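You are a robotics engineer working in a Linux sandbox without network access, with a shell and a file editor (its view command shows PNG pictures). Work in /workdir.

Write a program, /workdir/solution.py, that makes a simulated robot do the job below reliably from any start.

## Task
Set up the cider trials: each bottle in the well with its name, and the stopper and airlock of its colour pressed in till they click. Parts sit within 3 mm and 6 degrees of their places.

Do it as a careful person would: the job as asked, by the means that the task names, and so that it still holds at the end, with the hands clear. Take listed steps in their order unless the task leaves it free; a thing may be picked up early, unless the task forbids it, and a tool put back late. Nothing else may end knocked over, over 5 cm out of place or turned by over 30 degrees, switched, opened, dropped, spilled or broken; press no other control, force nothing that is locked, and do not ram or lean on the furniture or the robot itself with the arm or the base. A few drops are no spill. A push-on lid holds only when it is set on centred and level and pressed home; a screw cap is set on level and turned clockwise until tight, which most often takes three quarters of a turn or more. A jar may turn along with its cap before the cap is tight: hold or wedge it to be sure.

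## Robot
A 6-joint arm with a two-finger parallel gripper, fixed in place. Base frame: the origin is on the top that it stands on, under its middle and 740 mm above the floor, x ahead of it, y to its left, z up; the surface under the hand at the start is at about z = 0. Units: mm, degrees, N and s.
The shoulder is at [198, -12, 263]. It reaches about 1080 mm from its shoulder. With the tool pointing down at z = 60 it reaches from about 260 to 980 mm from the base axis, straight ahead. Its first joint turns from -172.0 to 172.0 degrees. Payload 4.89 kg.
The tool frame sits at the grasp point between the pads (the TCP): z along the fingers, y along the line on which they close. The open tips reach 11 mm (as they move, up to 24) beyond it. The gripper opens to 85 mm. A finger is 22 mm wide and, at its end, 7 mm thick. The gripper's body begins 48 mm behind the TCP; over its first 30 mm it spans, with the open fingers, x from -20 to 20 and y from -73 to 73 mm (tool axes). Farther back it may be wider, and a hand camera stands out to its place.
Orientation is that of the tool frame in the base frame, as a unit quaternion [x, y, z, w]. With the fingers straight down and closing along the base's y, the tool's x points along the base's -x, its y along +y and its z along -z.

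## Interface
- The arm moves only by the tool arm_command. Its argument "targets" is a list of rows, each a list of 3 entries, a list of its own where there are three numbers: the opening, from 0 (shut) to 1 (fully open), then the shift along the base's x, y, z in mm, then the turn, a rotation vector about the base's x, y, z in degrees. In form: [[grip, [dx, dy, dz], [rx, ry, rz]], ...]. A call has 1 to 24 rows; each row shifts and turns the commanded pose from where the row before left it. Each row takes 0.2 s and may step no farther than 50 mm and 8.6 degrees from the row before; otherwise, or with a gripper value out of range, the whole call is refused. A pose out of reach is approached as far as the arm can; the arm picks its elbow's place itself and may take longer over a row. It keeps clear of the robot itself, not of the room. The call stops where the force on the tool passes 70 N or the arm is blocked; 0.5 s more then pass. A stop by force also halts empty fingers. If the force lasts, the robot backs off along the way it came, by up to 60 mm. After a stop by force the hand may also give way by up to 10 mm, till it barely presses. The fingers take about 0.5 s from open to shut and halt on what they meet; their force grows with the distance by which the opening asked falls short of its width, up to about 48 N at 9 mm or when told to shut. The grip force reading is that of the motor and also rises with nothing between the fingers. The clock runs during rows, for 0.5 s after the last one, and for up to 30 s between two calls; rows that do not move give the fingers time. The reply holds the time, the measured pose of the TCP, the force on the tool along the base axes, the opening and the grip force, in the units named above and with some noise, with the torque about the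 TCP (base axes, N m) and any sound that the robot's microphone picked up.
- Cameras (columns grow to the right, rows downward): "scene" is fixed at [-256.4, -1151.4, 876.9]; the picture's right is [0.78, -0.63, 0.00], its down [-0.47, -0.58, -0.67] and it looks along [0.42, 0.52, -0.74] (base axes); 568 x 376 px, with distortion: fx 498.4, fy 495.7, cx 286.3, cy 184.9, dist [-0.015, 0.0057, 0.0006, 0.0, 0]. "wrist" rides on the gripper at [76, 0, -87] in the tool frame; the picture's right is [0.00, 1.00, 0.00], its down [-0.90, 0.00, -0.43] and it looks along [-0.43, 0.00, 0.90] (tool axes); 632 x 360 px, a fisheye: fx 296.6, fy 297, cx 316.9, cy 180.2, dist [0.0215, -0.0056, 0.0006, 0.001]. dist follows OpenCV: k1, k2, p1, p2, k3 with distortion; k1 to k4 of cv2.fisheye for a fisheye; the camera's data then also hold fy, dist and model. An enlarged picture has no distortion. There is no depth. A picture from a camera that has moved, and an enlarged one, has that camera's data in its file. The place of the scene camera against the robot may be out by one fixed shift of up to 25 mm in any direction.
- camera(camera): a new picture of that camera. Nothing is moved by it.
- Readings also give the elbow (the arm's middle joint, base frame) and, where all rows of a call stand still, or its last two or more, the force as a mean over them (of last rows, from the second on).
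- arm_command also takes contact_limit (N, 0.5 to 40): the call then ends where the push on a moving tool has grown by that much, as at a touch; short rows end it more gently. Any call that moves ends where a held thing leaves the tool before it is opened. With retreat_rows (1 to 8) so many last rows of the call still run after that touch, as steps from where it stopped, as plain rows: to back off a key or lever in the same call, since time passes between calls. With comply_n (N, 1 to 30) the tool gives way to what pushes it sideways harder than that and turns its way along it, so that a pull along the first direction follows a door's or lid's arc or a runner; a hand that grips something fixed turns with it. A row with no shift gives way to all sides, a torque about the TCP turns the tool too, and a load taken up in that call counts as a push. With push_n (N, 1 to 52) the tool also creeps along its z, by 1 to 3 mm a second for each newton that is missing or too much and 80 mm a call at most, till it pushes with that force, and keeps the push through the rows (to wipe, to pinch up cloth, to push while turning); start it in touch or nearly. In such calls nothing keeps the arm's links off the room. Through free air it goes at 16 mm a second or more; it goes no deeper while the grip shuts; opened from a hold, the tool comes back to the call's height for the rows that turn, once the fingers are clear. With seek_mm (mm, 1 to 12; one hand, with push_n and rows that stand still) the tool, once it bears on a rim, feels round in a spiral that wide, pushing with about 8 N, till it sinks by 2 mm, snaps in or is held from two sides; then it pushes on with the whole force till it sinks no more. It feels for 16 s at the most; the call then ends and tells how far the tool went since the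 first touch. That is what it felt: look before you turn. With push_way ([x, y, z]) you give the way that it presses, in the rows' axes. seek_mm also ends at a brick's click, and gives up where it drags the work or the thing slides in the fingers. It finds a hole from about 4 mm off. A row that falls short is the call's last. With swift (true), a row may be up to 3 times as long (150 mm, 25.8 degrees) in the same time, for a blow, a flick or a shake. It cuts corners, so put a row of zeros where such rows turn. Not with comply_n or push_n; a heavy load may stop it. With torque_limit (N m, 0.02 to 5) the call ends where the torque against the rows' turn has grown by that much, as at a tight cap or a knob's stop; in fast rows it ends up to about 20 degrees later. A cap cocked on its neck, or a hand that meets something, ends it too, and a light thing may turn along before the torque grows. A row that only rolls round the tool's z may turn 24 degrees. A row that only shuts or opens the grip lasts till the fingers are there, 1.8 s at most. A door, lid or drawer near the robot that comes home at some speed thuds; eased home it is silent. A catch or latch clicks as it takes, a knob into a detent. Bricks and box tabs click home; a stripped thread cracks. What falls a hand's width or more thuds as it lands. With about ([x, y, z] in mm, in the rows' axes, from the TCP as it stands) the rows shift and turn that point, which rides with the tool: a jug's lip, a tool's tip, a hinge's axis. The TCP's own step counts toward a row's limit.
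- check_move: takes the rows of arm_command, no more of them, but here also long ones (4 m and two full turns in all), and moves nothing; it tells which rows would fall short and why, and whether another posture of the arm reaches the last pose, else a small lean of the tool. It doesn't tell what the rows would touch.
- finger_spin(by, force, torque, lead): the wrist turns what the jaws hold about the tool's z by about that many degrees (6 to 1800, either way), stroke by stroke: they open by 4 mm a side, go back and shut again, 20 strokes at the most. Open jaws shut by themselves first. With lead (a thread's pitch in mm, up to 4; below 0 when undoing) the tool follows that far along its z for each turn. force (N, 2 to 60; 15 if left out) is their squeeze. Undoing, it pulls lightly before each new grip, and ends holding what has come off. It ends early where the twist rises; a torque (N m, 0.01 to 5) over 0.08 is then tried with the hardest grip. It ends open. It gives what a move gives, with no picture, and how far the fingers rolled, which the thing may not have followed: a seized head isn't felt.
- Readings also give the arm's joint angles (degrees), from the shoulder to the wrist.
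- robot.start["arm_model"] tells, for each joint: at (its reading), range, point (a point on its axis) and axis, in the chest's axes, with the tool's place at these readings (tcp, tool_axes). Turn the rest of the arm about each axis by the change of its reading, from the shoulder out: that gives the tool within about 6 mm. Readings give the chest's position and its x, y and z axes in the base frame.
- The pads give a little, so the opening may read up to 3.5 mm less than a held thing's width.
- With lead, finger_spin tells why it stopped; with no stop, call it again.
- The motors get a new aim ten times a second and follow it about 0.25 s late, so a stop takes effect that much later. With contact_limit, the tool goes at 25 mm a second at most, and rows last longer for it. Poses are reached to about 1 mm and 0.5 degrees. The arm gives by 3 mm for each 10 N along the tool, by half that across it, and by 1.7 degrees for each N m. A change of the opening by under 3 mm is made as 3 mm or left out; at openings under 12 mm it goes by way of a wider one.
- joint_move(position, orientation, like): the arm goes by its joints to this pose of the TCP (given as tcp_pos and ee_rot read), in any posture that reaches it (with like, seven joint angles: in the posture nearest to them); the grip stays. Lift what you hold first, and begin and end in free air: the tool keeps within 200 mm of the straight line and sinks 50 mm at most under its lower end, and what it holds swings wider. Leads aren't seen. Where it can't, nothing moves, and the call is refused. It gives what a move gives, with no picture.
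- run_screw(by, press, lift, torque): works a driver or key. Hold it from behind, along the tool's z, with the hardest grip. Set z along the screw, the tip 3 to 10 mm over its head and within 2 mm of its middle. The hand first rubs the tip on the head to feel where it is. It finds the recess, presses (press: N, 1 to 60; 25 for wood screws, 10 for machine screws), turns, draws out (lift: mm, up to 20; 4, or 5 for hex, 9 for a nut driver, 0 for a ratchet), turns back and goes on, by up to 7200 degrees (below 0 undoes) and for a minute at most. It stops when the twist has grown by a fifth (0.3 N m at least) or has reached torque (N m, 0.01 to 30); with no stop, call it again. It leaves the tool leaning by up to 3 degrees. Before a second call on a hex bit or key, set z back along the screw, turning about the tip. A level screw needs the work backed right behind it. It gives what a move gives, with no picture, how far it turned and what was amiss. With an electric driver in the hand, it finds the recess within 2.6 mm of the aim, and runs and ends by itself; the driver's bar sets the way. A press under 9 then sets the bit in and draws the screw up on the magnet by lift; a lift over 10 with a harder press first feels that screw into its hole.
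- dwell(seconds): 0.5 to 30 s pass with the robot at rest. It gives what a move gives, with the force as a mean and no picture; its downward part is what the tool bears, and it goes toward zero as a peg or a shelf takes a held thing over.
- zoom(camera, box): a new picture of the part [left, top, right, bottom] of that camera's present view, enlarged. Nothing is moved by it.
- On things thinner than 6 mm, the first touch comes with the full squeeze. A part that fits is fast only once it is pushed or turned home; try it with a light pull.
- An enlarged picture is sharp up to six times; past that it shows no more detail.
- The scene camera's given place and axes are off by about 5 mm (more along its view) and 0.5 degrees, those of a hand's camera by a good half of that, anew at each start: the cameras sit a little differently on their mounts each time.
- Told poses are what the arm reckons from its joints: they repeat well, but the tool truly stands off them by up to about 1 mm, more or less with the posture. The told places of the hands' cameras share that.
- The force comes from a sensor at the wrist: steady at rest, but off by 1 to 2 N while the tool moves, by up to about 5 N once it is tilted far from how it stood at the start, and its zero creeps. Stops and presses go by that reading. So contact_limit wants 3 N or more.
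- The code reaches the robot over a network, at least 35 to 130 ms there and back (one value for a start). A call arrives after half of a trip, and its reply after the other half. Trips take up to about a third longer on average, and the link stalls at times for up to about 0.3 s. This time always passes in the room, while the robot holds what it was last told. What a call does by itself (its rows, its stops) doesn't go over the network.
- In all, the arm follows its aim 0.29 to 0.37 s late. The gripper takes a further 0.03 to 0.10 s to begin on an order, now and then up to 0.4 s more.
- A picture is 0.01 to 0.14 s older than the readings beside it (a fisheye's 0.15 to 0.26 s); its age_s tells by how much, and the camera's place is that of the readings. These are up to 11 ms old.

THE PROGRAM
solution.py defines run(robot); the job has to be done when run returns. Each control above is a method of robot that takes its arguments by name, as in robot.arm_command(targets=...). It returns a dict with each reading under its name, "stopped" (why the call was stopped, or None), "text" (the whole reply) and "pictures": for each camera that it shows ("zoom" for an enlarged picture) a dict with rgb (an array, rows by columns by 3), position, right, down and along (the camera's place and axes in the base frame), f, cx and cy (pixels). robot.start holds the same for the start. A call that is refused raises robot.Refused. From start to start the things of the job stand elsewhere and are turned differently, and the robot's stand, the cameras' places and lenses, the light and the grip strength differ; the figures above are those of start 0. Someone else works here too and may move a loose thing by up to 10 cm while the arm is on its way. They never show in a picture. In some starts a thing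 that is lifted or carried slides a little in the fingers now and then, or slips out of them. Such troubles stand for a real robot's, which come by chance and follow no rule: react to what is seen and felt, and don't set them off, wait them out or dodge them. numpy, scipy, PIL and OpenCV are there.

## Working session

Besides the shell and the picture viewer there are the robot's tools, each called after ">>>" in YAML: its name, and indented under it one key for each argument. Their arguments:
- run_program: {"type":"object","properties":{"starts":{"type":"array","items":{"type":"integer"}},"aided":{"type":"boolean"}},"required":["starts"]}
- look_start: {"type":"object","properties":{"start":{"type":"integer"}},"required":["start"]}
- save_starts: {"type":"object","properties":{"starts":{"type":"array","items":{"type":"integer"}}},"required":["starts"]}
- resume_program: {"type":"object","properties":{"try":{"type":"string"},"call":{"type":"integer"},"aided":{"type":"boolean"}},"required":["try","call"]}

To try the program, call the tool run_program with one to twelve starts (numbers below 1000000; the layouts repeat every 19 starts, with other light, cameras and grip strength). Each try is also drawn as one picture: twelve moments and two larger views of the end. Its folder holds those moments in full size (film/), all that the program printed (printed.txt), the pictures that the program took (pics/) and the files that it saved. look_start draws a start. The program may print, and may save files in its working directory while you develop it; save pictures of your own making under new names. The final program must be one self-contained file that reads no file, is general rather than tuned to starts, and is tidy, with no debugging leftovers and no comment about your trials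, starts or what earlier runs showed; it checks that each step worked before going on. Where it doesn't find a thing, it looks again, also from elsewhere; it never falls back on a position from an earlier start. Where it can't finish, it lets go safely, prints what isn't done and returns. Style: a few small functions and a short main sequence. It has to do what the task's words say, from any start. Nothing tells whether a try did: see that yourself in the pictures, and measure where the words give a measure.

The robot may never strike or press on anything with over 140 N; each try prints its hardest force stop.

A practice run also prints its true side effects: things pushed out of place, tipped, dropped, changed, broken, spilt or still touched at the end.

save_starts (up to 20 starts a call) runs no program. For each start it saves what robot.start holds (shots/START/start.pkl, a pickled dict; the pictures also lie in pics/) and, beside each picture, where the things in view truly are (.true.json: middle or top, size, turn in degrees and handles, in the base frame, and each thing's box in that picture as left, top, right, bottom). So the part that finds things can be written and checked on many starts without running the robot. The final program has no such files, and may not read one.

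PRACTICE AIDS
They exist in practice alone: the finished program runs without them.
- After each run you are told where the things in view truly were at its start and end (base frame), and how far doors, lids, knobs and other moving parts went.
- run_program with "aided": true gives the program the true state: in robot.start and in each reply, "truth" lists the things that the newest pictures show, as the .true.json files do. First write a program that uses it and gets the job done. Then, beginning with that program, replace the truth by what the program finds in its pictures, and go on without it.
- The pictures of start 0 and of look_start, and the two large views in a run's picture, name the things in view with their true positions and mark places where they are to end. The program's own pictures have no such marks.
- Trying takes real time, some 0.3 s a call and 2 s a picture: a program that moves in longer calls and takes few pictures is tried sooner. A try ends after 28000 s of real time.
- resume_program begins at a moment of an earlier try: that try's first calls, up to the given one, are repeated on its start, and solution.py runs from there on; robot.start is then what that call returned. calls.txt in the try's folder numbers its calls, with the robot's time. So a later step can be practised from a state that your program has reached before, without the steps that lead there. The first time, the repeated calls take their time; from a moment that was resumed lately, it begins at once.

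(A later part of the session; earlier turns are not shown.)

```bash
cd /workdir; cat > dev/ctx.sh <<'EOF'
#!/bin/bash
# usage: ctx.sh run pattern before after
grep -v '^ (\|^$' /workdir/runs/$1/trace.txt | grep -B${3:-6} -A${4:-2} -- "$2" | cut -c1-190
EOF
chmod +x dev/ctx.sh; dev/ctx.sh 016_start0 TROUBLE 7 2 | head -90
```

```text
[136 249s] sight_part yellow stopper moved[-0.5 -1.   0.9] sup0.89 err[-1.7  0.1  0.5] tilt0/0 
[136 249s] install yellow stopper done=True
[141 254s] find_part red stopper 0.89 err[-0.9 -0.1  0.6] tilt63/65 
[141 254s] best_transfer red stopper c50 w28+16 phi30 tilt33 
[144 262s] sight_part red stopper moved[-0.1  0.8  0.4] sup0.87 err[-1.   0.6  1. ] tilt63/65 
[148 269s]     cmd {'contact_limit': 8.0} [172.8, -742.9, 34.1] F [0.3, -0.1, 2.0] w 44.4 0.0   
[150 272s] pick w25.2 g5.9 F[0.7 0.9 0.5] 
[150 272s] hover TROUBLE there is no room for the hand there
[150 272s] insert TROUBLE there is no room for the hand there
[150 272s] install TROUBLE there is no room for the hand there
[151 277s] hover c10 
[152 277s]   held [ 0.2  0.2  1.5 -0.2  3.   0.1] sup0.63 w25.2 g5.8  err[ 0.5 -0.5 -0.3] tilt3/3
--
[157 285s] put_down  
[157 285s] let_go  
[162 294s] find_part red stopper 0.92 err[-0.6  0.3  0. ] tilt0/0 
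[162 294s] best_transfer red stopper c41 w28+16 phi20 tilt20 
[165 302s] sight_part red stopper moved[1.1 0.3 0.6] sup0.78 err[0.5 0.6 0.6] tilt0/0 
[167 307s]     cmd {'contact_limit': 8.0} [-42.8, -571.6, 40.9] F [1.1, 0.5, 1.0] w 44.1 0.0   
[169 310s] pick w25.5 g5.5 F[ 0.8 -0.5 -0.7] 
[169 310s] hover TROUBLE there is no room for the hand there
[169 310s] insert TROUBLE there is no room for the hand there
[169 310s] install TROUBLE there is no room for the hand there
[170 311s] hover c13 
[171 311s]   held [-0.7  0.2  2.1 -0.1 -0.3  0.1] sup0.80 w25.2 g5.6  err[-1.2  1.  -0.3] tilt0/0
--
[232 430s] sight_part green airlock moved[3.3 1.7 0.2] sup0.74 err[ 2.   1.7 -0.3] tilt0/0 
[232 430s] install green airlock done=True
[238 439s] find_part yellow airlock 0.79 err[-0.5 -0.4  1. ] tilt90/89 
[238 439s] best_transfer yellow airlock c41 w31+16 phi100 tilt11 
[241 448s] sight_part yellow airlock moved[0.  1.3 0.5] sup0.89 err[-0.5  0.9  1.5] tilt90/89 
[244 453s]     cmd {'contact_limit': 8.0} [257.5, -929.7, 36.8] F [0.2, 0.8, 0.4] w 47.9 0.1   
[246 456s] pick w31.8 g37.8 F[-0.1  1.3 -0.7] 
[246 456s] hover TROUBLE there is no free way for the arm
[246 456s] insert TROUBLE there is no free way for the arm
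[246 456s] install TROUBLE there is no free way for the arm
[247 462s] hover c23 
[248 462s]   held [ 0.9  0.9  0.4 -0.5  0.2 -0.8] sup0.85 w31.8 g37.5  err[-1.  -1.8  0.4] tilt90/88
--
[285 524s] sight_part red airlock moved[-0.1 -0.3 -0.3] sup0.78 err[-2.5 -1.3 -0.6] tilt0/0 
[285 524s] install red airlock done=True
[290 531s] find_part yellow airlock 0.90 err[-0.8 -0.2  0.1] tilt89/89 
[290 531s] best_transfer yellow airlock c47 w31+16 phi-110 tilt23 
[293 539s] sight_part yellow airlock moved[-0.7  0.8  0.6] sup0.91 err[-1.5  0.6  0.8] tilt88/89 
[296 545s]     cmd {'contact_limit': 8.0} [-44.7, -569.3, 35.3] F [0.6, 0.4, 0.0] w 46.5 0.0   
[298 548s] pick w31.8 g37.3 F[ 0.8  0.6 -0.4] 
[298 548s] hover TROUBLE there is no free way for the arm
[298 548s] insert TROUBLE there is no free way for the arm
[298 548s] install TROUBLE there is no free way for the arm
[299 552s] hover c18 
[300 552s]   held [ 1.2 -0.5  0.5  0.2 -0.4  0.2] sup0.89 w31.8 g37.8  err[-1.6 -0.4  0.1] tilt90/90
--
[304 559s] put_down  
[304 559s] let_go  
[309 564s] find_part yellow airlock 0.88 err[-0.4  0.6  0.4] tilt89/89 
[309 564s] best_transfer yellow airlock c43 w31+16 phi110 tilt21 
[312 572s] sight_part yellow airlock moved[ 1.3 -0.1  0.5] sup0.87 err[0.9 0.5 0.9] tilt90/89 
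[316 578s]     cmd {'contact_limit': 8.0} [-44.4, -573.2, 32.5] F [1.7, 0.7, 0.0] w 48.3 0.0   
[318 582s] pick w31.8 g37.8 F[ 1.   0.3 -0.4] 
[318 582s] hover TROUBLE there is no free way for the arm
[318 582s] insert TROUBLE there is no free way for the arm
[318 582s] install TROUBLE there is no free way for the arm
[319 583s] hover c19 
[320 583s]   held [ 0.4 -0.1  0.3 -0.   0.1 -0.2] sup0.78 w31.8 g38.1  err[0.7 0.2 0.3] tilt90/89
[322 587s]     cmd {'contact_limit': 5} [-45.7, -570.0, 32.8] F [0.9, 0.8, 1.4] w 31.8 37.6  stopped in row 2: TOUCH 
[324 590s] put_down  
[324 590s] let_go  
[329 597s] find_part yellow airlock 0.88 err[-1.   0.3  0.4] tilt89/89 
[329 597s] best_transfer yellow airlock c41 w31+16 phi110 tilt23 
[332 605s] sight_part yellow airlock moved[0. 0. 0.] sup0.00 err[-106.   -29.7    0.4] tilt89/89 
[332 605s] pick TROUBLE it is no longer where it was
[332 605s] install TROUBLE it is no longer where it was
[332 605s] let_go  
[337 613s] find_part yellow airlock 0.00 
[347 627s] find_part yellow airlock 0.69 err[-1.1  1.  -0. ] tilt88/89 
[347 627s] survey  (5.5s)
[352 638s] find_part yellow airlock 0.85 err[-1.   0.4  0.3] tilt89/89 
[352 638s] best_transfer yellow airlock NONE 
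[352 638s] best_transfer yellow airlock NONE 
[352 638s] install TROUBLE the fingers can't get at it
[352 638s] let_go  
[357 647s] find_part yellow airlock 0.86 err[-1.1  0.1 -0. ] tilt88/89 
[357 647s] best_transfer yellow airlock NONE 
[357 647s] best_transfer yellow airlock NONE 
[357 647s] install TROUBLE the fingers can't get at it
[357 647s] let_go  
```

```bash
cd /workdir && echo == 2; dev/ctx.sh 016_start2 TROUBLE 6 3 | head -50; echo == 3; dev/ctx.sh 016_start3 TROUBLE 7 3 | head -80
```

```text
== 2
[71 162s] find_part red bottle 0.63 err[ 1.5 -0.5 -0.5] tilt0/0 
[71 162s] best_transfer red bottle c19 w28+16 phi0 tilt0 (3.5s)
[75 178s] sight_part red bottle moved[-0.7 -0.1  0.4] sup0.81 err[ 0.8 -0.7 -0.1] tilt0/0 
[78 184s]     cmd {'contact_limit': 8.0} [343.5, -202.3, 137.2] F [-0.1, 0.2, 0.6] w 45.4 0.1   
[80 187s] pick w29.1 g42.2 F[-0.4  0.  -3.6] 
[81 189s]     cmd {} [340.8, -205.5, 319.1] F [0.0, 0.0, 0.0] w 0.0 31.6  stopped in row 4: the held thing left the tool 
[81 189s] hover TROUBLE the arm was stopped on its way
[81 189s] insert TROUBLE the arm was stopped on its way
[81 189s] install TROUBLE the arm was stopped on its way
[81 189s] let_go  
[86 194s] find_part green bottle 0.63 err[ 0.9 -0.9 -0.5] tilt0/0 
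[86 194s] best_transfer green bottle c22 w28+16 phi0 tilt0 (3.6s)
--
[169 349s] find_part yellow stopper 0.81 err[ 0.2 -0.2  0. ] tilt0/0 
[169 349s] best_transfer yellow stopper c34 w28+16 phi0 tilt0 
[172 358s] sight_part yellow stopper moved[ 0.2 -1.5  0.6] sup0.89 err[ 0.4 -1.7  0.6] tilt0/0 
[176 365s]     cmd {'contact_limit': 8.0} [111.5, -474.1, 41.2] F [-0.5, -0.2, 0.4] w 44.8 0.0   
[177 366s]     cmd {} [111.4, -474.0, 41.0] F [-0.7, 0.2, 0.5] w 25.3 11.3  stopped in row 3: the held thing left the tool 
[178 368s]     cmd {} [111.5, -473.8, 81.6] F [-0.8, 0.6, 0.1] w 23.7 0.1  stopped in row 3: the held thing left the tool 
[178 368s] pick TROUBLE it didn't come up with the hand
[178 368s] install TROUBLE it didn't come up with the hand
[178 368s] let_go  
[183 374s] find_part red stopper 0.91 err[ 1.2 -1.2  0. ] tilt0/0 
[183 374s] best_transfer red stopper c31 w28+16 phi0 tilt0 
--
[294 603s] install yellow airlock done=True
[299 610s] find_part red airlock 0.88 err[ 0.5 -1.6  0.6] tilt89/89 
[299 610s] best_transfer red airlock c39 w31+16 phi70 tilt21 
[302 619s] sight_part red airlock moved[ 0.7 -0.4  0.1] sup0.92 err[ 1.2 -2.   0.7] tilt89/89 
[304 624s]     cmd {'contact_limit': 8.0} [87.7, -546.5, 35.6] F [-1.0, 1.0, 0.7] w 47.4 0.1   
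[306 628s] pick w31.7 g41.2 F[-0.4  0.6  0.2] 
[306 628s] hover TROUBLE there is no free way for the arm
[306 628s] insert TROUBLE there is no free way for the arm
[306 628s] install TROUBLE there is no free way for the arm
[307 634s] hover c10 
[308 634s]   held [-1.6 -1.8  0.5  1.   0.6 -0.5] sup0.87 w31.7 g41.0  err[ 0.2 -1.8 -0.2] tilt91/90
[310 638s]     cmd {'contact_limit': 5} [38.8, -579.0, 35.9] F [-1.2, 0.0, 1.3] w 31.7 41.4  stopped in row 2: TOUCH 
== 3
[87 192s] sight_part red bottle moved[-0.7  1.3  0.5] sup0.66 err[-0.7  0.  -0.2] tilt0/0 
[87 192s] install red bottle done=True
[92 197s] find_part green stopper 0.88 err[-1.3  0.   0.5] tilt64/65 
[92 197s] best_transfer green stopper c47 w28+16 phi70 tilt8 
[96 209s] sight_part green stopper moved[ 0.1 -0.5  0.2] sup0.85 err[-1.2 -0.5  0.6] tilt63/65 
[100 216s]     cmd {'contact_limit': 8.0} [565.7, -482.9, 32.3] F [-0.8, -0.3, 0.3] w 45.1 0.2   
[102 219s] pick w25.2 g6.1 F[-0.4 -0.2 -0.6] 
[102 219s] hover TROUBLE there is no room for the hand there
[102 219s] insert TROUBLE there is no room for the hand there
[102 219s] install TROUBLE there is no room for the hand there
[102 219s] hover TROUBLE there is no room for the hand there
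[102 219s] put_down TROUBLE there is no room for the hand there
[103 222s]     cmd {'contact_limit': 5} [565.7, -482.4, 32.0] F [-0.6, -0.4, 0.0] w 25.2 6.2  stopped in row 2: TOUCH 
[105 225s] let_go  
[110 231s] find_part yellow stopper 0.91 err[ 0.1 -1.3  0. ] tilt0/0 
--
[170 330s] pick w25.7 g5.4 F[-0.2 -0.6 -0.6] 
[172 339s] hover c30 
[173 339s]   held [-1.9  0.5  3.9 -0.1  2.9  0.5] sup0.73 w25.7 g5.6  err[1.7 3.2 1.4] tilt3/2
[173 339s] measure_seat [-0.8 -0.5  0. ] sup0.80 
[177 346s]     cmd {'contact_limit': 8.0} [549.6, -358.5, 176.1] F [2.7, -3.4, -0.6] w 28.8 22.1  stopped in row 2: TOUCH 
[178 363s]     cmd {'push_n': 14, 'seek_mm': 5, 'push_way': [0, 0, -1]} [554.8, -352.8, 171.6] F [3.5, -4.4, 5.5] w 28.1 19.9   the tool went since the first touch: [5.3, 6.0, -3.9]
[178 363s] enter False left[ 5.3  5.9 10.9] F[ 3.3 -3.3  7.2] 
[179 365s] hover TROUBLE there is no room for the hand there
[179 365s] insert TROUBLE there is no room for the hand there
[179 365s] install TROUBLE there is no room for the hand there
[181 374s] hover c12 
[182 374s]   held [-0.6  0.2 -7.4 -0.1  8.2  0.2] sup0.62 w28.1 g19.7  err[-1.  -1.2 -0.2] tilt98/111
[184 378s]     cmd {'contact_limit': 5} [369.9, -477.1, 30.2] F [0.8, -0.1, 1.5] w 28.1 20.3  stopped in row 2: TOUCH 
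[186 381s] put_down  
[186 381s] let_go  
[191 386s] find_part green stopper 0.88 err[-1.2 -1.   0.5] tilt64/65 
[191 386s] best_transfer green stopper c46 w28+16 phi70 tilt8 
[194 393s] sight_part green stopper moved[ 0.1 -0.4  0.2] sup0.87 err[-1.1 -1.4  0.7] tilt63/65 
[196 398s]     cmd {'contact_limit': 8.0} [384.4, -464.4, 32.6] F [0.0, -0.5, 0.5] w 43.9 0.1   
[198 401s] pick w25.7 g5.9 F[-0.2 -0.5 -0.6] 
[198 401s] hover TROUBLE there is no room for the hand there
[198 401s] insert TROUBLE there is no room for the hand there
[198 401s] install TROUBLE there is no room for the hand there
[198 401s] hover TROUBLE there is no room for the hand there
[198 401s] put_down TROUBLE there is no room for the hand there
[199 404s]     cmd {'contact_limit': 5} [384.5, -464.7, 32.1] F [-0.1, -0.4, 0.0] w 25.7 5.2  stopped in row 2: TOUCH 
[201 407s] let_go  
[206 412s] find_part green stopper 0.89 err[-1.  -1.1  0.5] tilt64/65 
--
[243 482s] find_part green stopper 0.00 
[253 496s] find_part red airlock 0.80 err[-1.  -1.5  0.7] tilt86/89 
[253 496s] find_part yellow airlock 0.71 err[-0.3 -0.5  0.2] tilt89/89 
[253 496s] find_part green airlock 0.72 err[-0.8 -1.6  0.8] tilt85/89 
[253 496s] find_part green stopper 0.35 err[281.3   7.3 -97.2] tilt76/31 
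[253 496s] survey  (10.0s)
[254 509s]     cmd {} [493.3, -6.0, 490.3] F [-1.6, 0.0, 0.1] w 41.5 0.0  stopped in row 17: the arm was blocked the wrist leant on something, up to 59 N
[254 509s] survey TROUBLE the arm was stopped on its way
[254 509s] install TROUBLE the arm was stopped on its way
[254 509s] let_go  
[255 510s]     cmd {} [490.9, -5.8, 490.0] F [-1.4, -0.6, 0.2] w 41.5 0.1  stopped in row 2: the arm was blocked (hand on something outside) the wrist leant on something, up to 55 N
[255 510s] survey TROUBLE the arm was stopped on its way
[255 510s] install TROUBLE the arm was stopped on its way
[255 510s] let_go  
[256 514s]     cmd {} [608.8, -517.0, 233.0] F [-0.4, 0.1, 0.5] w 41.5 0.0   the wrist leant on something, up to 25 N
[260 518s] find_part yellow airlock 0.87 err[-1.  -0.2  0.1] tilt89/89 
```

```bash
cd /workdir && wc -l src/*.py && cat src/a_model.py
```

```text
  369 src/a_model.py
  267 src/b_vision.py
  167 src/c_fit.py
  109 src/d_arm.py
   88 src/e_plan.py
  142 src/f_look.py
  251 src/g_job.py
 1393 total
"""Set up the cider trials: bottles into their wells, then the stoppers, then the airlocks.

Every part is a solid of revolution.  It is found by its colour and outline in pictures of the
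hand camera, taken with a grasp that suits both its place and its seat, measured again in the
fingers, and put in by touch.  Units are mm, degrees and N; poses are 4 x 4 matrices.
"""
import copy
import itertools
from dataclasses import dataclass, replace
from functools import lru_cache, partial

import cv2
import numpy as np
from scipy.spatial.transform import Rotation

# ---------------------------------------------------------------- the things of the job

COLOURS = ("red", "yellow", "green")
UP = np.array([0.0, 0.0, 1.0])

RACK_TOP, WELL_FLOOR, WELL_RADIUS, RIM_RADIUS = 36.0, 8.0, 29.0, 34.0
WELLS = (-90.0, 0.0, 90.0)
PLATE_OFFSET, PLATE_HALF, PLATE_TOP = -53.0, (36.0, 13.0), 36.3
BOARD_HALF, BOARD_TOP = (85.0, 50.0), 6.0
BOSSES = [(x, *boss) for x in (-55.0, 0.0, 55.0)       # x, y, height, radius, radius of its hole
          for boss in ((25.0, 26.0, 12.0, 4.7), (-28.0, 12.0, 13.0, 9.5))]
LEAFLET_HALF_WIDTH, LEAFLET_HEIGHT, LEAFLET_LEAN, LEAFLET_DEPTH = 210.0, 265.0, 134.0, 195.0


@dataclass(frozen=True)
class Kind:
    """A solid of revolution, measured along its axis from its middle."""
    name: str
    pieces: tuple       # convex pieces from the bottom up: (is coloured, (height, radius), ...)
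    hole: tuple         # (height, radius) of the dark opening in its top, if it has one
    holds: tuple        # stretches by which it can be pinched: (radius, from height, to height)
    squeeze: float      # by how much the jaws close past its width to carry it
    seat: float         # height of its middle above the table when it is home
    entry: float        # how far it goes into its seat

    @property
    def rings(self):
        return np.array([ring for piece in self.pieces for ring in piece[1:]])

    @property
    def half_length(self):
        return self.rings[-1, 0]


BOTTLE = Kind("bottle",
              ((False, (-67.5, 26), (-65.5, 28), (-57.5, 28)),
               (True, (-57.5, 28.1), (6.5, 28.1)),
               (False, (6.5, 28), (14, 28), (27, 24), (42, 12.8)),
               (False, (42, 12.7), (59.5, 12.7)),
               (False, (59.5, 14.2), (66.5, 14.2), (67.5, 13.2))),
              hole=(66.5, 9.0), holds=((14.2, 59.5, 66.5), (28.1, -40, 10)), squeeze=28.0, seat=75.5, entry=28.0)
STOPPER = Kind("stopper",
               ((True, (-13, 7.5), (-9, 8.6), (1, 8.9)),
                (True, (1, 14.1), (12, 14.1), (13, 13.1))),
               hole=(11.5, 4.1), holds=((14.1, 1, 12), (8.9, -12, 1)), squeeze=4.5, seat=142.0, entry=14.0)
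AIRLOCK = Kind("airlock",
               ((True, (-42, 2.7), (-40.5, 3.85), (-24, 3.85)),
                (True, (-24, 7), (-16, 15.5), (30, 15.5)),
                (True, (30, 16.9), (40, 16.9), (42, 15.3))),
               hole=(), holds=((15.5, -16, 29), (16.9, 30, 40)), squeeze=8.0, seat=179.0, entry=18.0)
KINDS = (BOTTLE, STOPPER, AIRLOCK)


class Trouble(Exception):
    """A step did not work out."""


# ---------------------------------------------------------------- geometry

def unit(v):
    return v / np.maximum(np.linalg.norm(v, axis=-1, keepdims=True), 1e-9)


def angle(a, b):
    return np.degrees(np.arccos(np.clip(np.sum(unit(a) * unit(b), -1), -1, 1)))


def heading(degrees):
    a = np.radians(degrees)
    return np.stack([np.cos(a), np.sin(a), np.zeros_like(a)], -1)


def frame(origin, z, x=(0.8, 0.6, 0.001)):
    """The pose with this origin and z axis whose x axis is nearest to x."""
    origin, z, x = np.broadcast_arrays(origin, unit(np.asarray(z, float)), x)
    y = unit(np.cross(z, x))
    pose = np.zeros(z.shape[:-1] + (4, 4))
    pose[..., :3, :] = np.stack([np.cross(y, z), y, z, origin], -1)
    pose[..., 3, 3] = 1
    return pose


def turned(rotvec):
    pose = np.tile(np.eye(4), np.shape(rotvec)[:-1] + (1, 1))
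    pose[..., :3, :3] = Rotation.from_rotvec(rotvec, degrees=True).as_matrix()
    return pose


def shifted(pose, shift):
    shift = np.asarray(shift, float)
    moved = pose + np.zeros(shift.shape[:-1] + (1, 1))
    moved[..., :3, 3] += shift
    return moved


def apply(pose, points):
    return points @ np.swapaxes(pose[..., :3, :3], -1, -2) + pose[..., None, :3, 3]


def grid(*axes):
    return np.stack(np.meshgrid(*axes, indexing="ij"), -1).reshape(-1, len(axes)).astype(float)


def circle(radius, centre, count=16):
    return radius * heading(np.arange(count) * 360 / count) + centre


@lru_cache
def piece_points(piece):
    return np.vstack([circle(radius, height * UP, 48) for height, radius in piece[1:]])


def box_distance(points, low, high):
    out = np.maximum(np.subtract(low, points), points - high)
    return np.linalg.norm(np.maximum(out, 0), axis=-1) + np.minimum(out.max(-1), 0)


def round_distance(height, radial, rings):
    """Distance to a convex solid of revolution, from cylinder coordinates."""
    heights, radii = np.transpose(rings)
    along = np.maximum(heights[0] - height, height - heights[-1])
    across = radial - np.interp(height, heights, radii)
    return np.hypot(np.maximum(along, 0), np.maximum(across, 0)) + np.minimum(np.maximum(along, across), 0)


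@dataclass(frozen=True, eq=False)
class Part:
    """A bottle, stopper or airlock; the z axis of its pose points from its foot to its top."""
    kind: Kind
    colour: str
    pose: np.ndarray

    def __str__(self):
        return f"{self.colour} {self.kind.name}"

    @property
    def key(self):
        return self.kind, self.colour

    @property
    def centre(self):
        return self.pose[:3, 3]

    @property
    def axis(self):
        return self.pose[:3, 2]

    def at(self, pose):
        return replace(self, pose=pose)

    def surface(self):
        heights = np.linspace(-1, 1, int(self.kind.half_length / 6) + 2) * self.kind.half_length
        radii = np.interp(heights, *self.kind.rings.T)
        return apply(self.pose, np.vstack([circle(r, h * UP, 8) for h, r in zip(heights, radii)]))

    def distance(self, points):
        offset = points - self.centre
        span = np.linalg.norm(offset, axis=-1)
        distance = span - self.kind.half_length - 8
        near = distance < 80
        height = offset[near] @ self.axis
        radial = np.sqrt(np.maximum(span[near] ** 2 - height ** 2, 0))
        distance[near] = np.min([round_distance(height, radial, p[1:]) for p in self.kind.pieces], 0)
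        return distance


def rack_distance(p):
    """The rack is screwed to the table, so the corner where the jars are kept goes with it."""
    jars = box_distance(p, (-900, 280, -50), (-385, 450, 130))
    block = box_distance(p, (-135, -70, -50), (135, 45, RACK_TOP))
    flange = box_distance(p, (-150, -70, -50), (150, 45, 6))
    from_well = np.hypot(np.min([abs(p[..., 0] - x) for x in WELLS], 0), p[..., 1])
    well = np.minimum(WELL_RADIUS - from_well, p[..., 2] - WELL_FLOOR)
    return np.minimum.reduce([np.maximum(block, well), flange, jars])


def board_distance(p):
    distance = box_distance(p, (*np.negative(BOARD_HALF), -50), (*BOARD_HALF, BOARD_TOP))
    near = distance < 60
    bosses = [round_distance(p[near, 2], np.hypot(p[near, 0] - x, p[near, 1] - y), ((-50, radius), (top, radius)))
              for x, y, top, radius, _ in BOSSES]
    distance[near] = np.min([distance[near], *bosses], 0)
    return distance


def leaflet_distance(p):
    """The leaflet leans back towards +y from its front edge; the wall lies behind it."""
    face = (p[..., 2] * LEAFLET_LEAN - p[..., 1] * LEAFLET_HEIGHT) / np.hypot(LEAFLET_LEAN, LEAFLET_HEIGHT)
    box = box_distance(p, (-LEAFLET_HALF_WIDTH, 0, -50), (LEAFLET_HALF_WIDTH, LEAFLET_DEPTH, LEAFLET_HEIGHT))
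    return np.minimum(np.maximum(face, box) - 4, LEAFLET_DEPTH + 20 - p[..., 1])


def plinth_distance(p):
    return box_distance(p, (-135, -240, -50), (150, 115, 100))


def stand_distance(p):
    return np.minimum(plinth_distance(p), np.hypot(p[..., 0] + 85, p[..., 1] + 175) - 38)


SHAPES = {"rack": rack_distance, "board": board_distance, "leaflet": leaflet_distance}


@dataclass(frozen=True)
class World:
    """What is known to stand on the table."""
    fixtures: dict      # poses by name
    parts: dict         # parts by key
    wells: dict         # place of each colour's well along the rack
    floor: float = 0.0

    def home(self, kind, colour):
        well = apply(self.fixtures["rack"], np.array([[self.wells[colour], 0, kind.seat]]))[0]
        return Part(kind, colour, frame(well, UP))

    def changed(self, add=(), drop=()):
        parts = {**self.parts, **{part.key: part for part in add}}
        gone = [part.key for part in drop]
        return replace(self, parts={key: part for key, part in parts.items() if key not in gone})

    def distance(self, points):
        distance = np.minimum(points[..., 2] - self.floor, stand_distance(points))
        for name, pose in self.fixtures.items():
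            distance = np.minimum(distance, SHAPES[name]((points - pose[:3, 3]) @ pose[:3, :3]))
        for part in self.parts.values():
            distance = np.minimum(distance, part.distance(points))
        return distance

    def hides(self, points, eye):
        """Whether something stands between the eye and each of the points."""
        steps = np.array([5, 10, 16, 24, 33, 45, 60, 80, 100, 125, 150, 180, 210, 240])[:, None]
        sight = (eye - points)[..., None, :]
        reach = np.minimum(steps, np.linalg.norm(sight, axis=-1, keepdims=True))
        return (self.distance(points[..., None, :] + reach * unit(sight)) < 0).any(-1)


# ---------------------------------------------------------------- the arm's shape and reach

SHOULDER = np.array([60.0, 0.0, 263.0])
UPPER_ARM, FOREARM, SIDE_OFFSET, WRIST_LINK, TOOL_LENGTH = 425.0, 392.0, 134.0, 100.0, 242.0
JOINT_RANGE = np.array([[-165, -60, 8, -60, 20, -170], [165, 108, 157, 255, 140, 170]], float)
CAMERA = frame(np.array([76.0, 0.0, -87.0]), (-0.43, 0.0, 0.903), (0.0, 1.0, 0.0))
TIP, FULL_OPENING = 24.0, 85.0
CRUISE_HEIGHT, LIFTS = 130.0, (0, 40, 80, 125, 175, 230, 300)


def forward(joints):
    """The tool's pose, and the arm as balls (centres, radii), for these joint angles."""
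    q = np.radians(np.moveaxis(joints, -1, 0))[..., None]
    out = heading(joints[..., 0])
    side = np.cross(UP, out)
    pitch = q[1] + q[2] - q[3]
    elbow = SHOULDER + UPPER_ARM * (np.sin(q[1]) * out + np.cos(q[1]) * UP)
    wrist = elbow + FOREARM * (np.sin(q[1] + q[2]) * out + np.cos(q[1] + q[2]) * UP)
    link = np.cos(pitch) * out - np.sin(pitch) * UP
    z = np.cos(q[4]) * side + np.sin(q[4]) * np.cross(side, link)
    x = -np.cos(q[5]) * link - np.sin(q[5]) * np.cross(z, link)
    knee = wrist + SIDE_OFFSET * side
    hub = knee + WRIST_LINK * link
    balls = [(elbow + (wrist - elbow) * t + 7 * side, 42) for t in np.linspace(0.1, 1, 10)]
    balls += [(elbow + y * side, 60) for y in (15, 80, 145)]
    balls += [(elbow + (SHOULDER - elbow) * t + 138 * side, 56) for t in (0.15, 0.3, 0.45)]
    balls += [(wrist - 12 * side, 46), (wrist + 65 * side, 44), (knee - 18 * link, 48), (knee + 45 * link, 44),
              (hub - 18 * z, 48), (hub + 45 * z, 44)]
    centres, radii = zip(*balls)
    return frame(hub + TOOL_LENGTH * z, z, x), np.stack(centres, -2), np.array(radii, float)


def inverse(pose):
    """The joint angles for tool poses, in the posture that the arm starts in; NaN if out of reach."""
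    x, y, z, tcp = np.moveaxis(pose[..., :3, :], -1, 0)
    hub = tcp - TOOL_LENGTH * z - SHOULDER
    with np.errstate(invalid="ignore"):
        pan = np.arctan2(hub[..., 1], hub[..., 0]) - np.arcsin(SIDE_OFFSET / np.hypot(hub[..., 0], hub[..., 1]))
        out = heading(np.degrees(pan))
        pitch = np.arctan2(-np.sum(z * out, -1), -z[..., 2])
        link = np.cos(pitch)[..., None] * out - np.sin(pitch)[..., None] * UP
        wrist = hub - WRIST_LINK * link
        ahead, height = np.sum(wrist * out, -1), wrist[..., 2]
        bend = np.arccos((ahead ** 2 + height ** 2 - UPPER_ARM ** 2 - FOREARM ** 2) / (2 * UPPER_ARM * FOREARM))
        lift = np.arctan2(ahead, height) - np.arctan2(FOREARM * np.sin(bend), UPPER_ARM + FOREARM * np.cos(bend))
        swing = np.arccos(np.sum(z * np.cross(UP, out), -1))
    roll = np.arctan2(np.sum(y * link, -1), -np.sum(x * link, -1))
    joints = np.degrees(np.stack([pan, lift, bend, lift + bend - pitch, swing, roll], -1))
    valid = np.all((joints > JOINT_RANGE[0]) & (joints < JOINT_RANGE[1]), -1) & (ahead > 140)
    return np.where(valid[..., None], joints, np.nan)


def tip_reach(opening):
    return np.interp(opening, (28, 42, 56, FULL_OPENING), (TIP, 23, 20.5, 11))


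def hand_balls(opening):
    """The hand as rows of (x, y, z, radius) in the tool frame, a margin included for its bulk."""
    inner, tip = opening / 2, tip_reach(opening)
    finger = np.vstack([grid((-11, -4, 4, 11), (inner, inner + 7.5), tip - np.array([0, 8, 18, 28, 37]), [0]),
                        grid((-7, 7), [inner + 13], tip - np.array([6, 18, 30]), [0]),
                        grid((-6, 6), [inner + 15], [tip - 48], [15]),
                        [[0, inner / 2 + 38, -48, 15], [0, inner / 5 + 52, -70, 15], [0, 20, -72, 26]]])
    body = [[82, 0, -97, 28], [55, 0, -112, 14], [0, 0, -105, 42], [0, 0, -135, 42], [0, 0, -165, 44],
            [-38, 0, -92, 20], [-38, 0, -115, 20]]
    return np.vstack([body, finger, finger * (1, -1, 1, 1)])


def finger_hulls(opening):
    """Corners of the convex bodies by which the fingers block the hand camera's view."""
    inner, tip = opening / 2, tip_reach(opening)
    pad = np.vstack([grid((-12, 12), (inner - 0.7, inner + 9), (tip + 1, tip - 40)),
                     grid((-9, 9), [inner + 16], (tip - 4, tip - 40))])
    links = np.vstack([grid((-21, 21), (inner - 2, inner + 30), [tip - 38]), grid((-21, 21), (4, inner / 2 + 55), [-55])])
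    return [body * (1, side, 1) for body in (pad, links) for side in (-1, 1)]


def clearance(world, joints, opening, held=None):
    """Least gap between the world and the arm, the hand and what it holds; -inf where out of reach."""
    gaps = np.full(joints.shape[:-1], -np.inf)
    valid = ~np.isnan(joints[..., 0])
    tool, centres, radii = forward(joints[valid])
    balls = hand_balls(opening)
    if held is not None:
        balls = np.vstack([balls, np.pad(held.surface(), ((0, 0), (0, 1)))])
    hand = apply(tool, balls[:, :3])
    camera_to_forearm = np.linalg.norm(hand[:, :1] - centres[:, :10], axis=-1).min(-1) - 75
    links = np.minimum(world.distance(centres) - 6, plinth_distance(centres) - 35) - radii
    gaps[valid] = np.minimum.reduce([(world.distance(hand) - balls[:, 3]).min(-1), camera_to_forearm, links.min(-1)])
    return gaps


def raised(joints, lift):
    """The posture with the hand higher by about this much, leaning as before."""
    pose = forward(joints)[0]
    inward = unit((SHOULDER - pose[:3, 3]) * (1, 1, 0))
    options = inverse(shifted(pose, lift * UP + np.outer((0, 25, 50, 100, 160, -50, -100), inward)))
    return next((q for q in options if not np.isnan(q[0])), joints)


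def find_route(world, start, goal, opening, held=None):
    """Postures from start to goal with free ways between them, above the bottles if possible; or None."""
    def free(a, b, floor=0):
        way = np.linspace(a, b, int(np.abs(b - a).max() / 1.5) + 2)
        gaps = clearance(replace(world, floor=floor), way, opening, held)
        from_ends = np.abs(way[:, None] - (start, goal)).max(-1)
        return np.all(gaps >= np.minimum((ends - 3 + from_ends).min(1), margin))

    ends = clearance(world, np.array([start, goal]), opening, held)
    for floor, margin in ((CRUISE_HEIGHT, 22), (0, 22), (0, 8)):
        ups, downs = ([q for q in (raised(end, lift) for lift in LIFTS) if free(q, q, floor) and free(end, q)][:4]
                      for end in (start, goal))
        for bend, (up, down) in itertools.product((False, True), itertools.product(ups, downs)):
            middle = [np.clip((up + down) / 2, (-100, -5, 50, 60, 50, -170), 170)] if bend else []
            stops = [up, *middle, down]
            if all(free(a, b, floor) for a, b in zip(stops, stops[1:])):
                return [start, *stops, goal]
    return None
```

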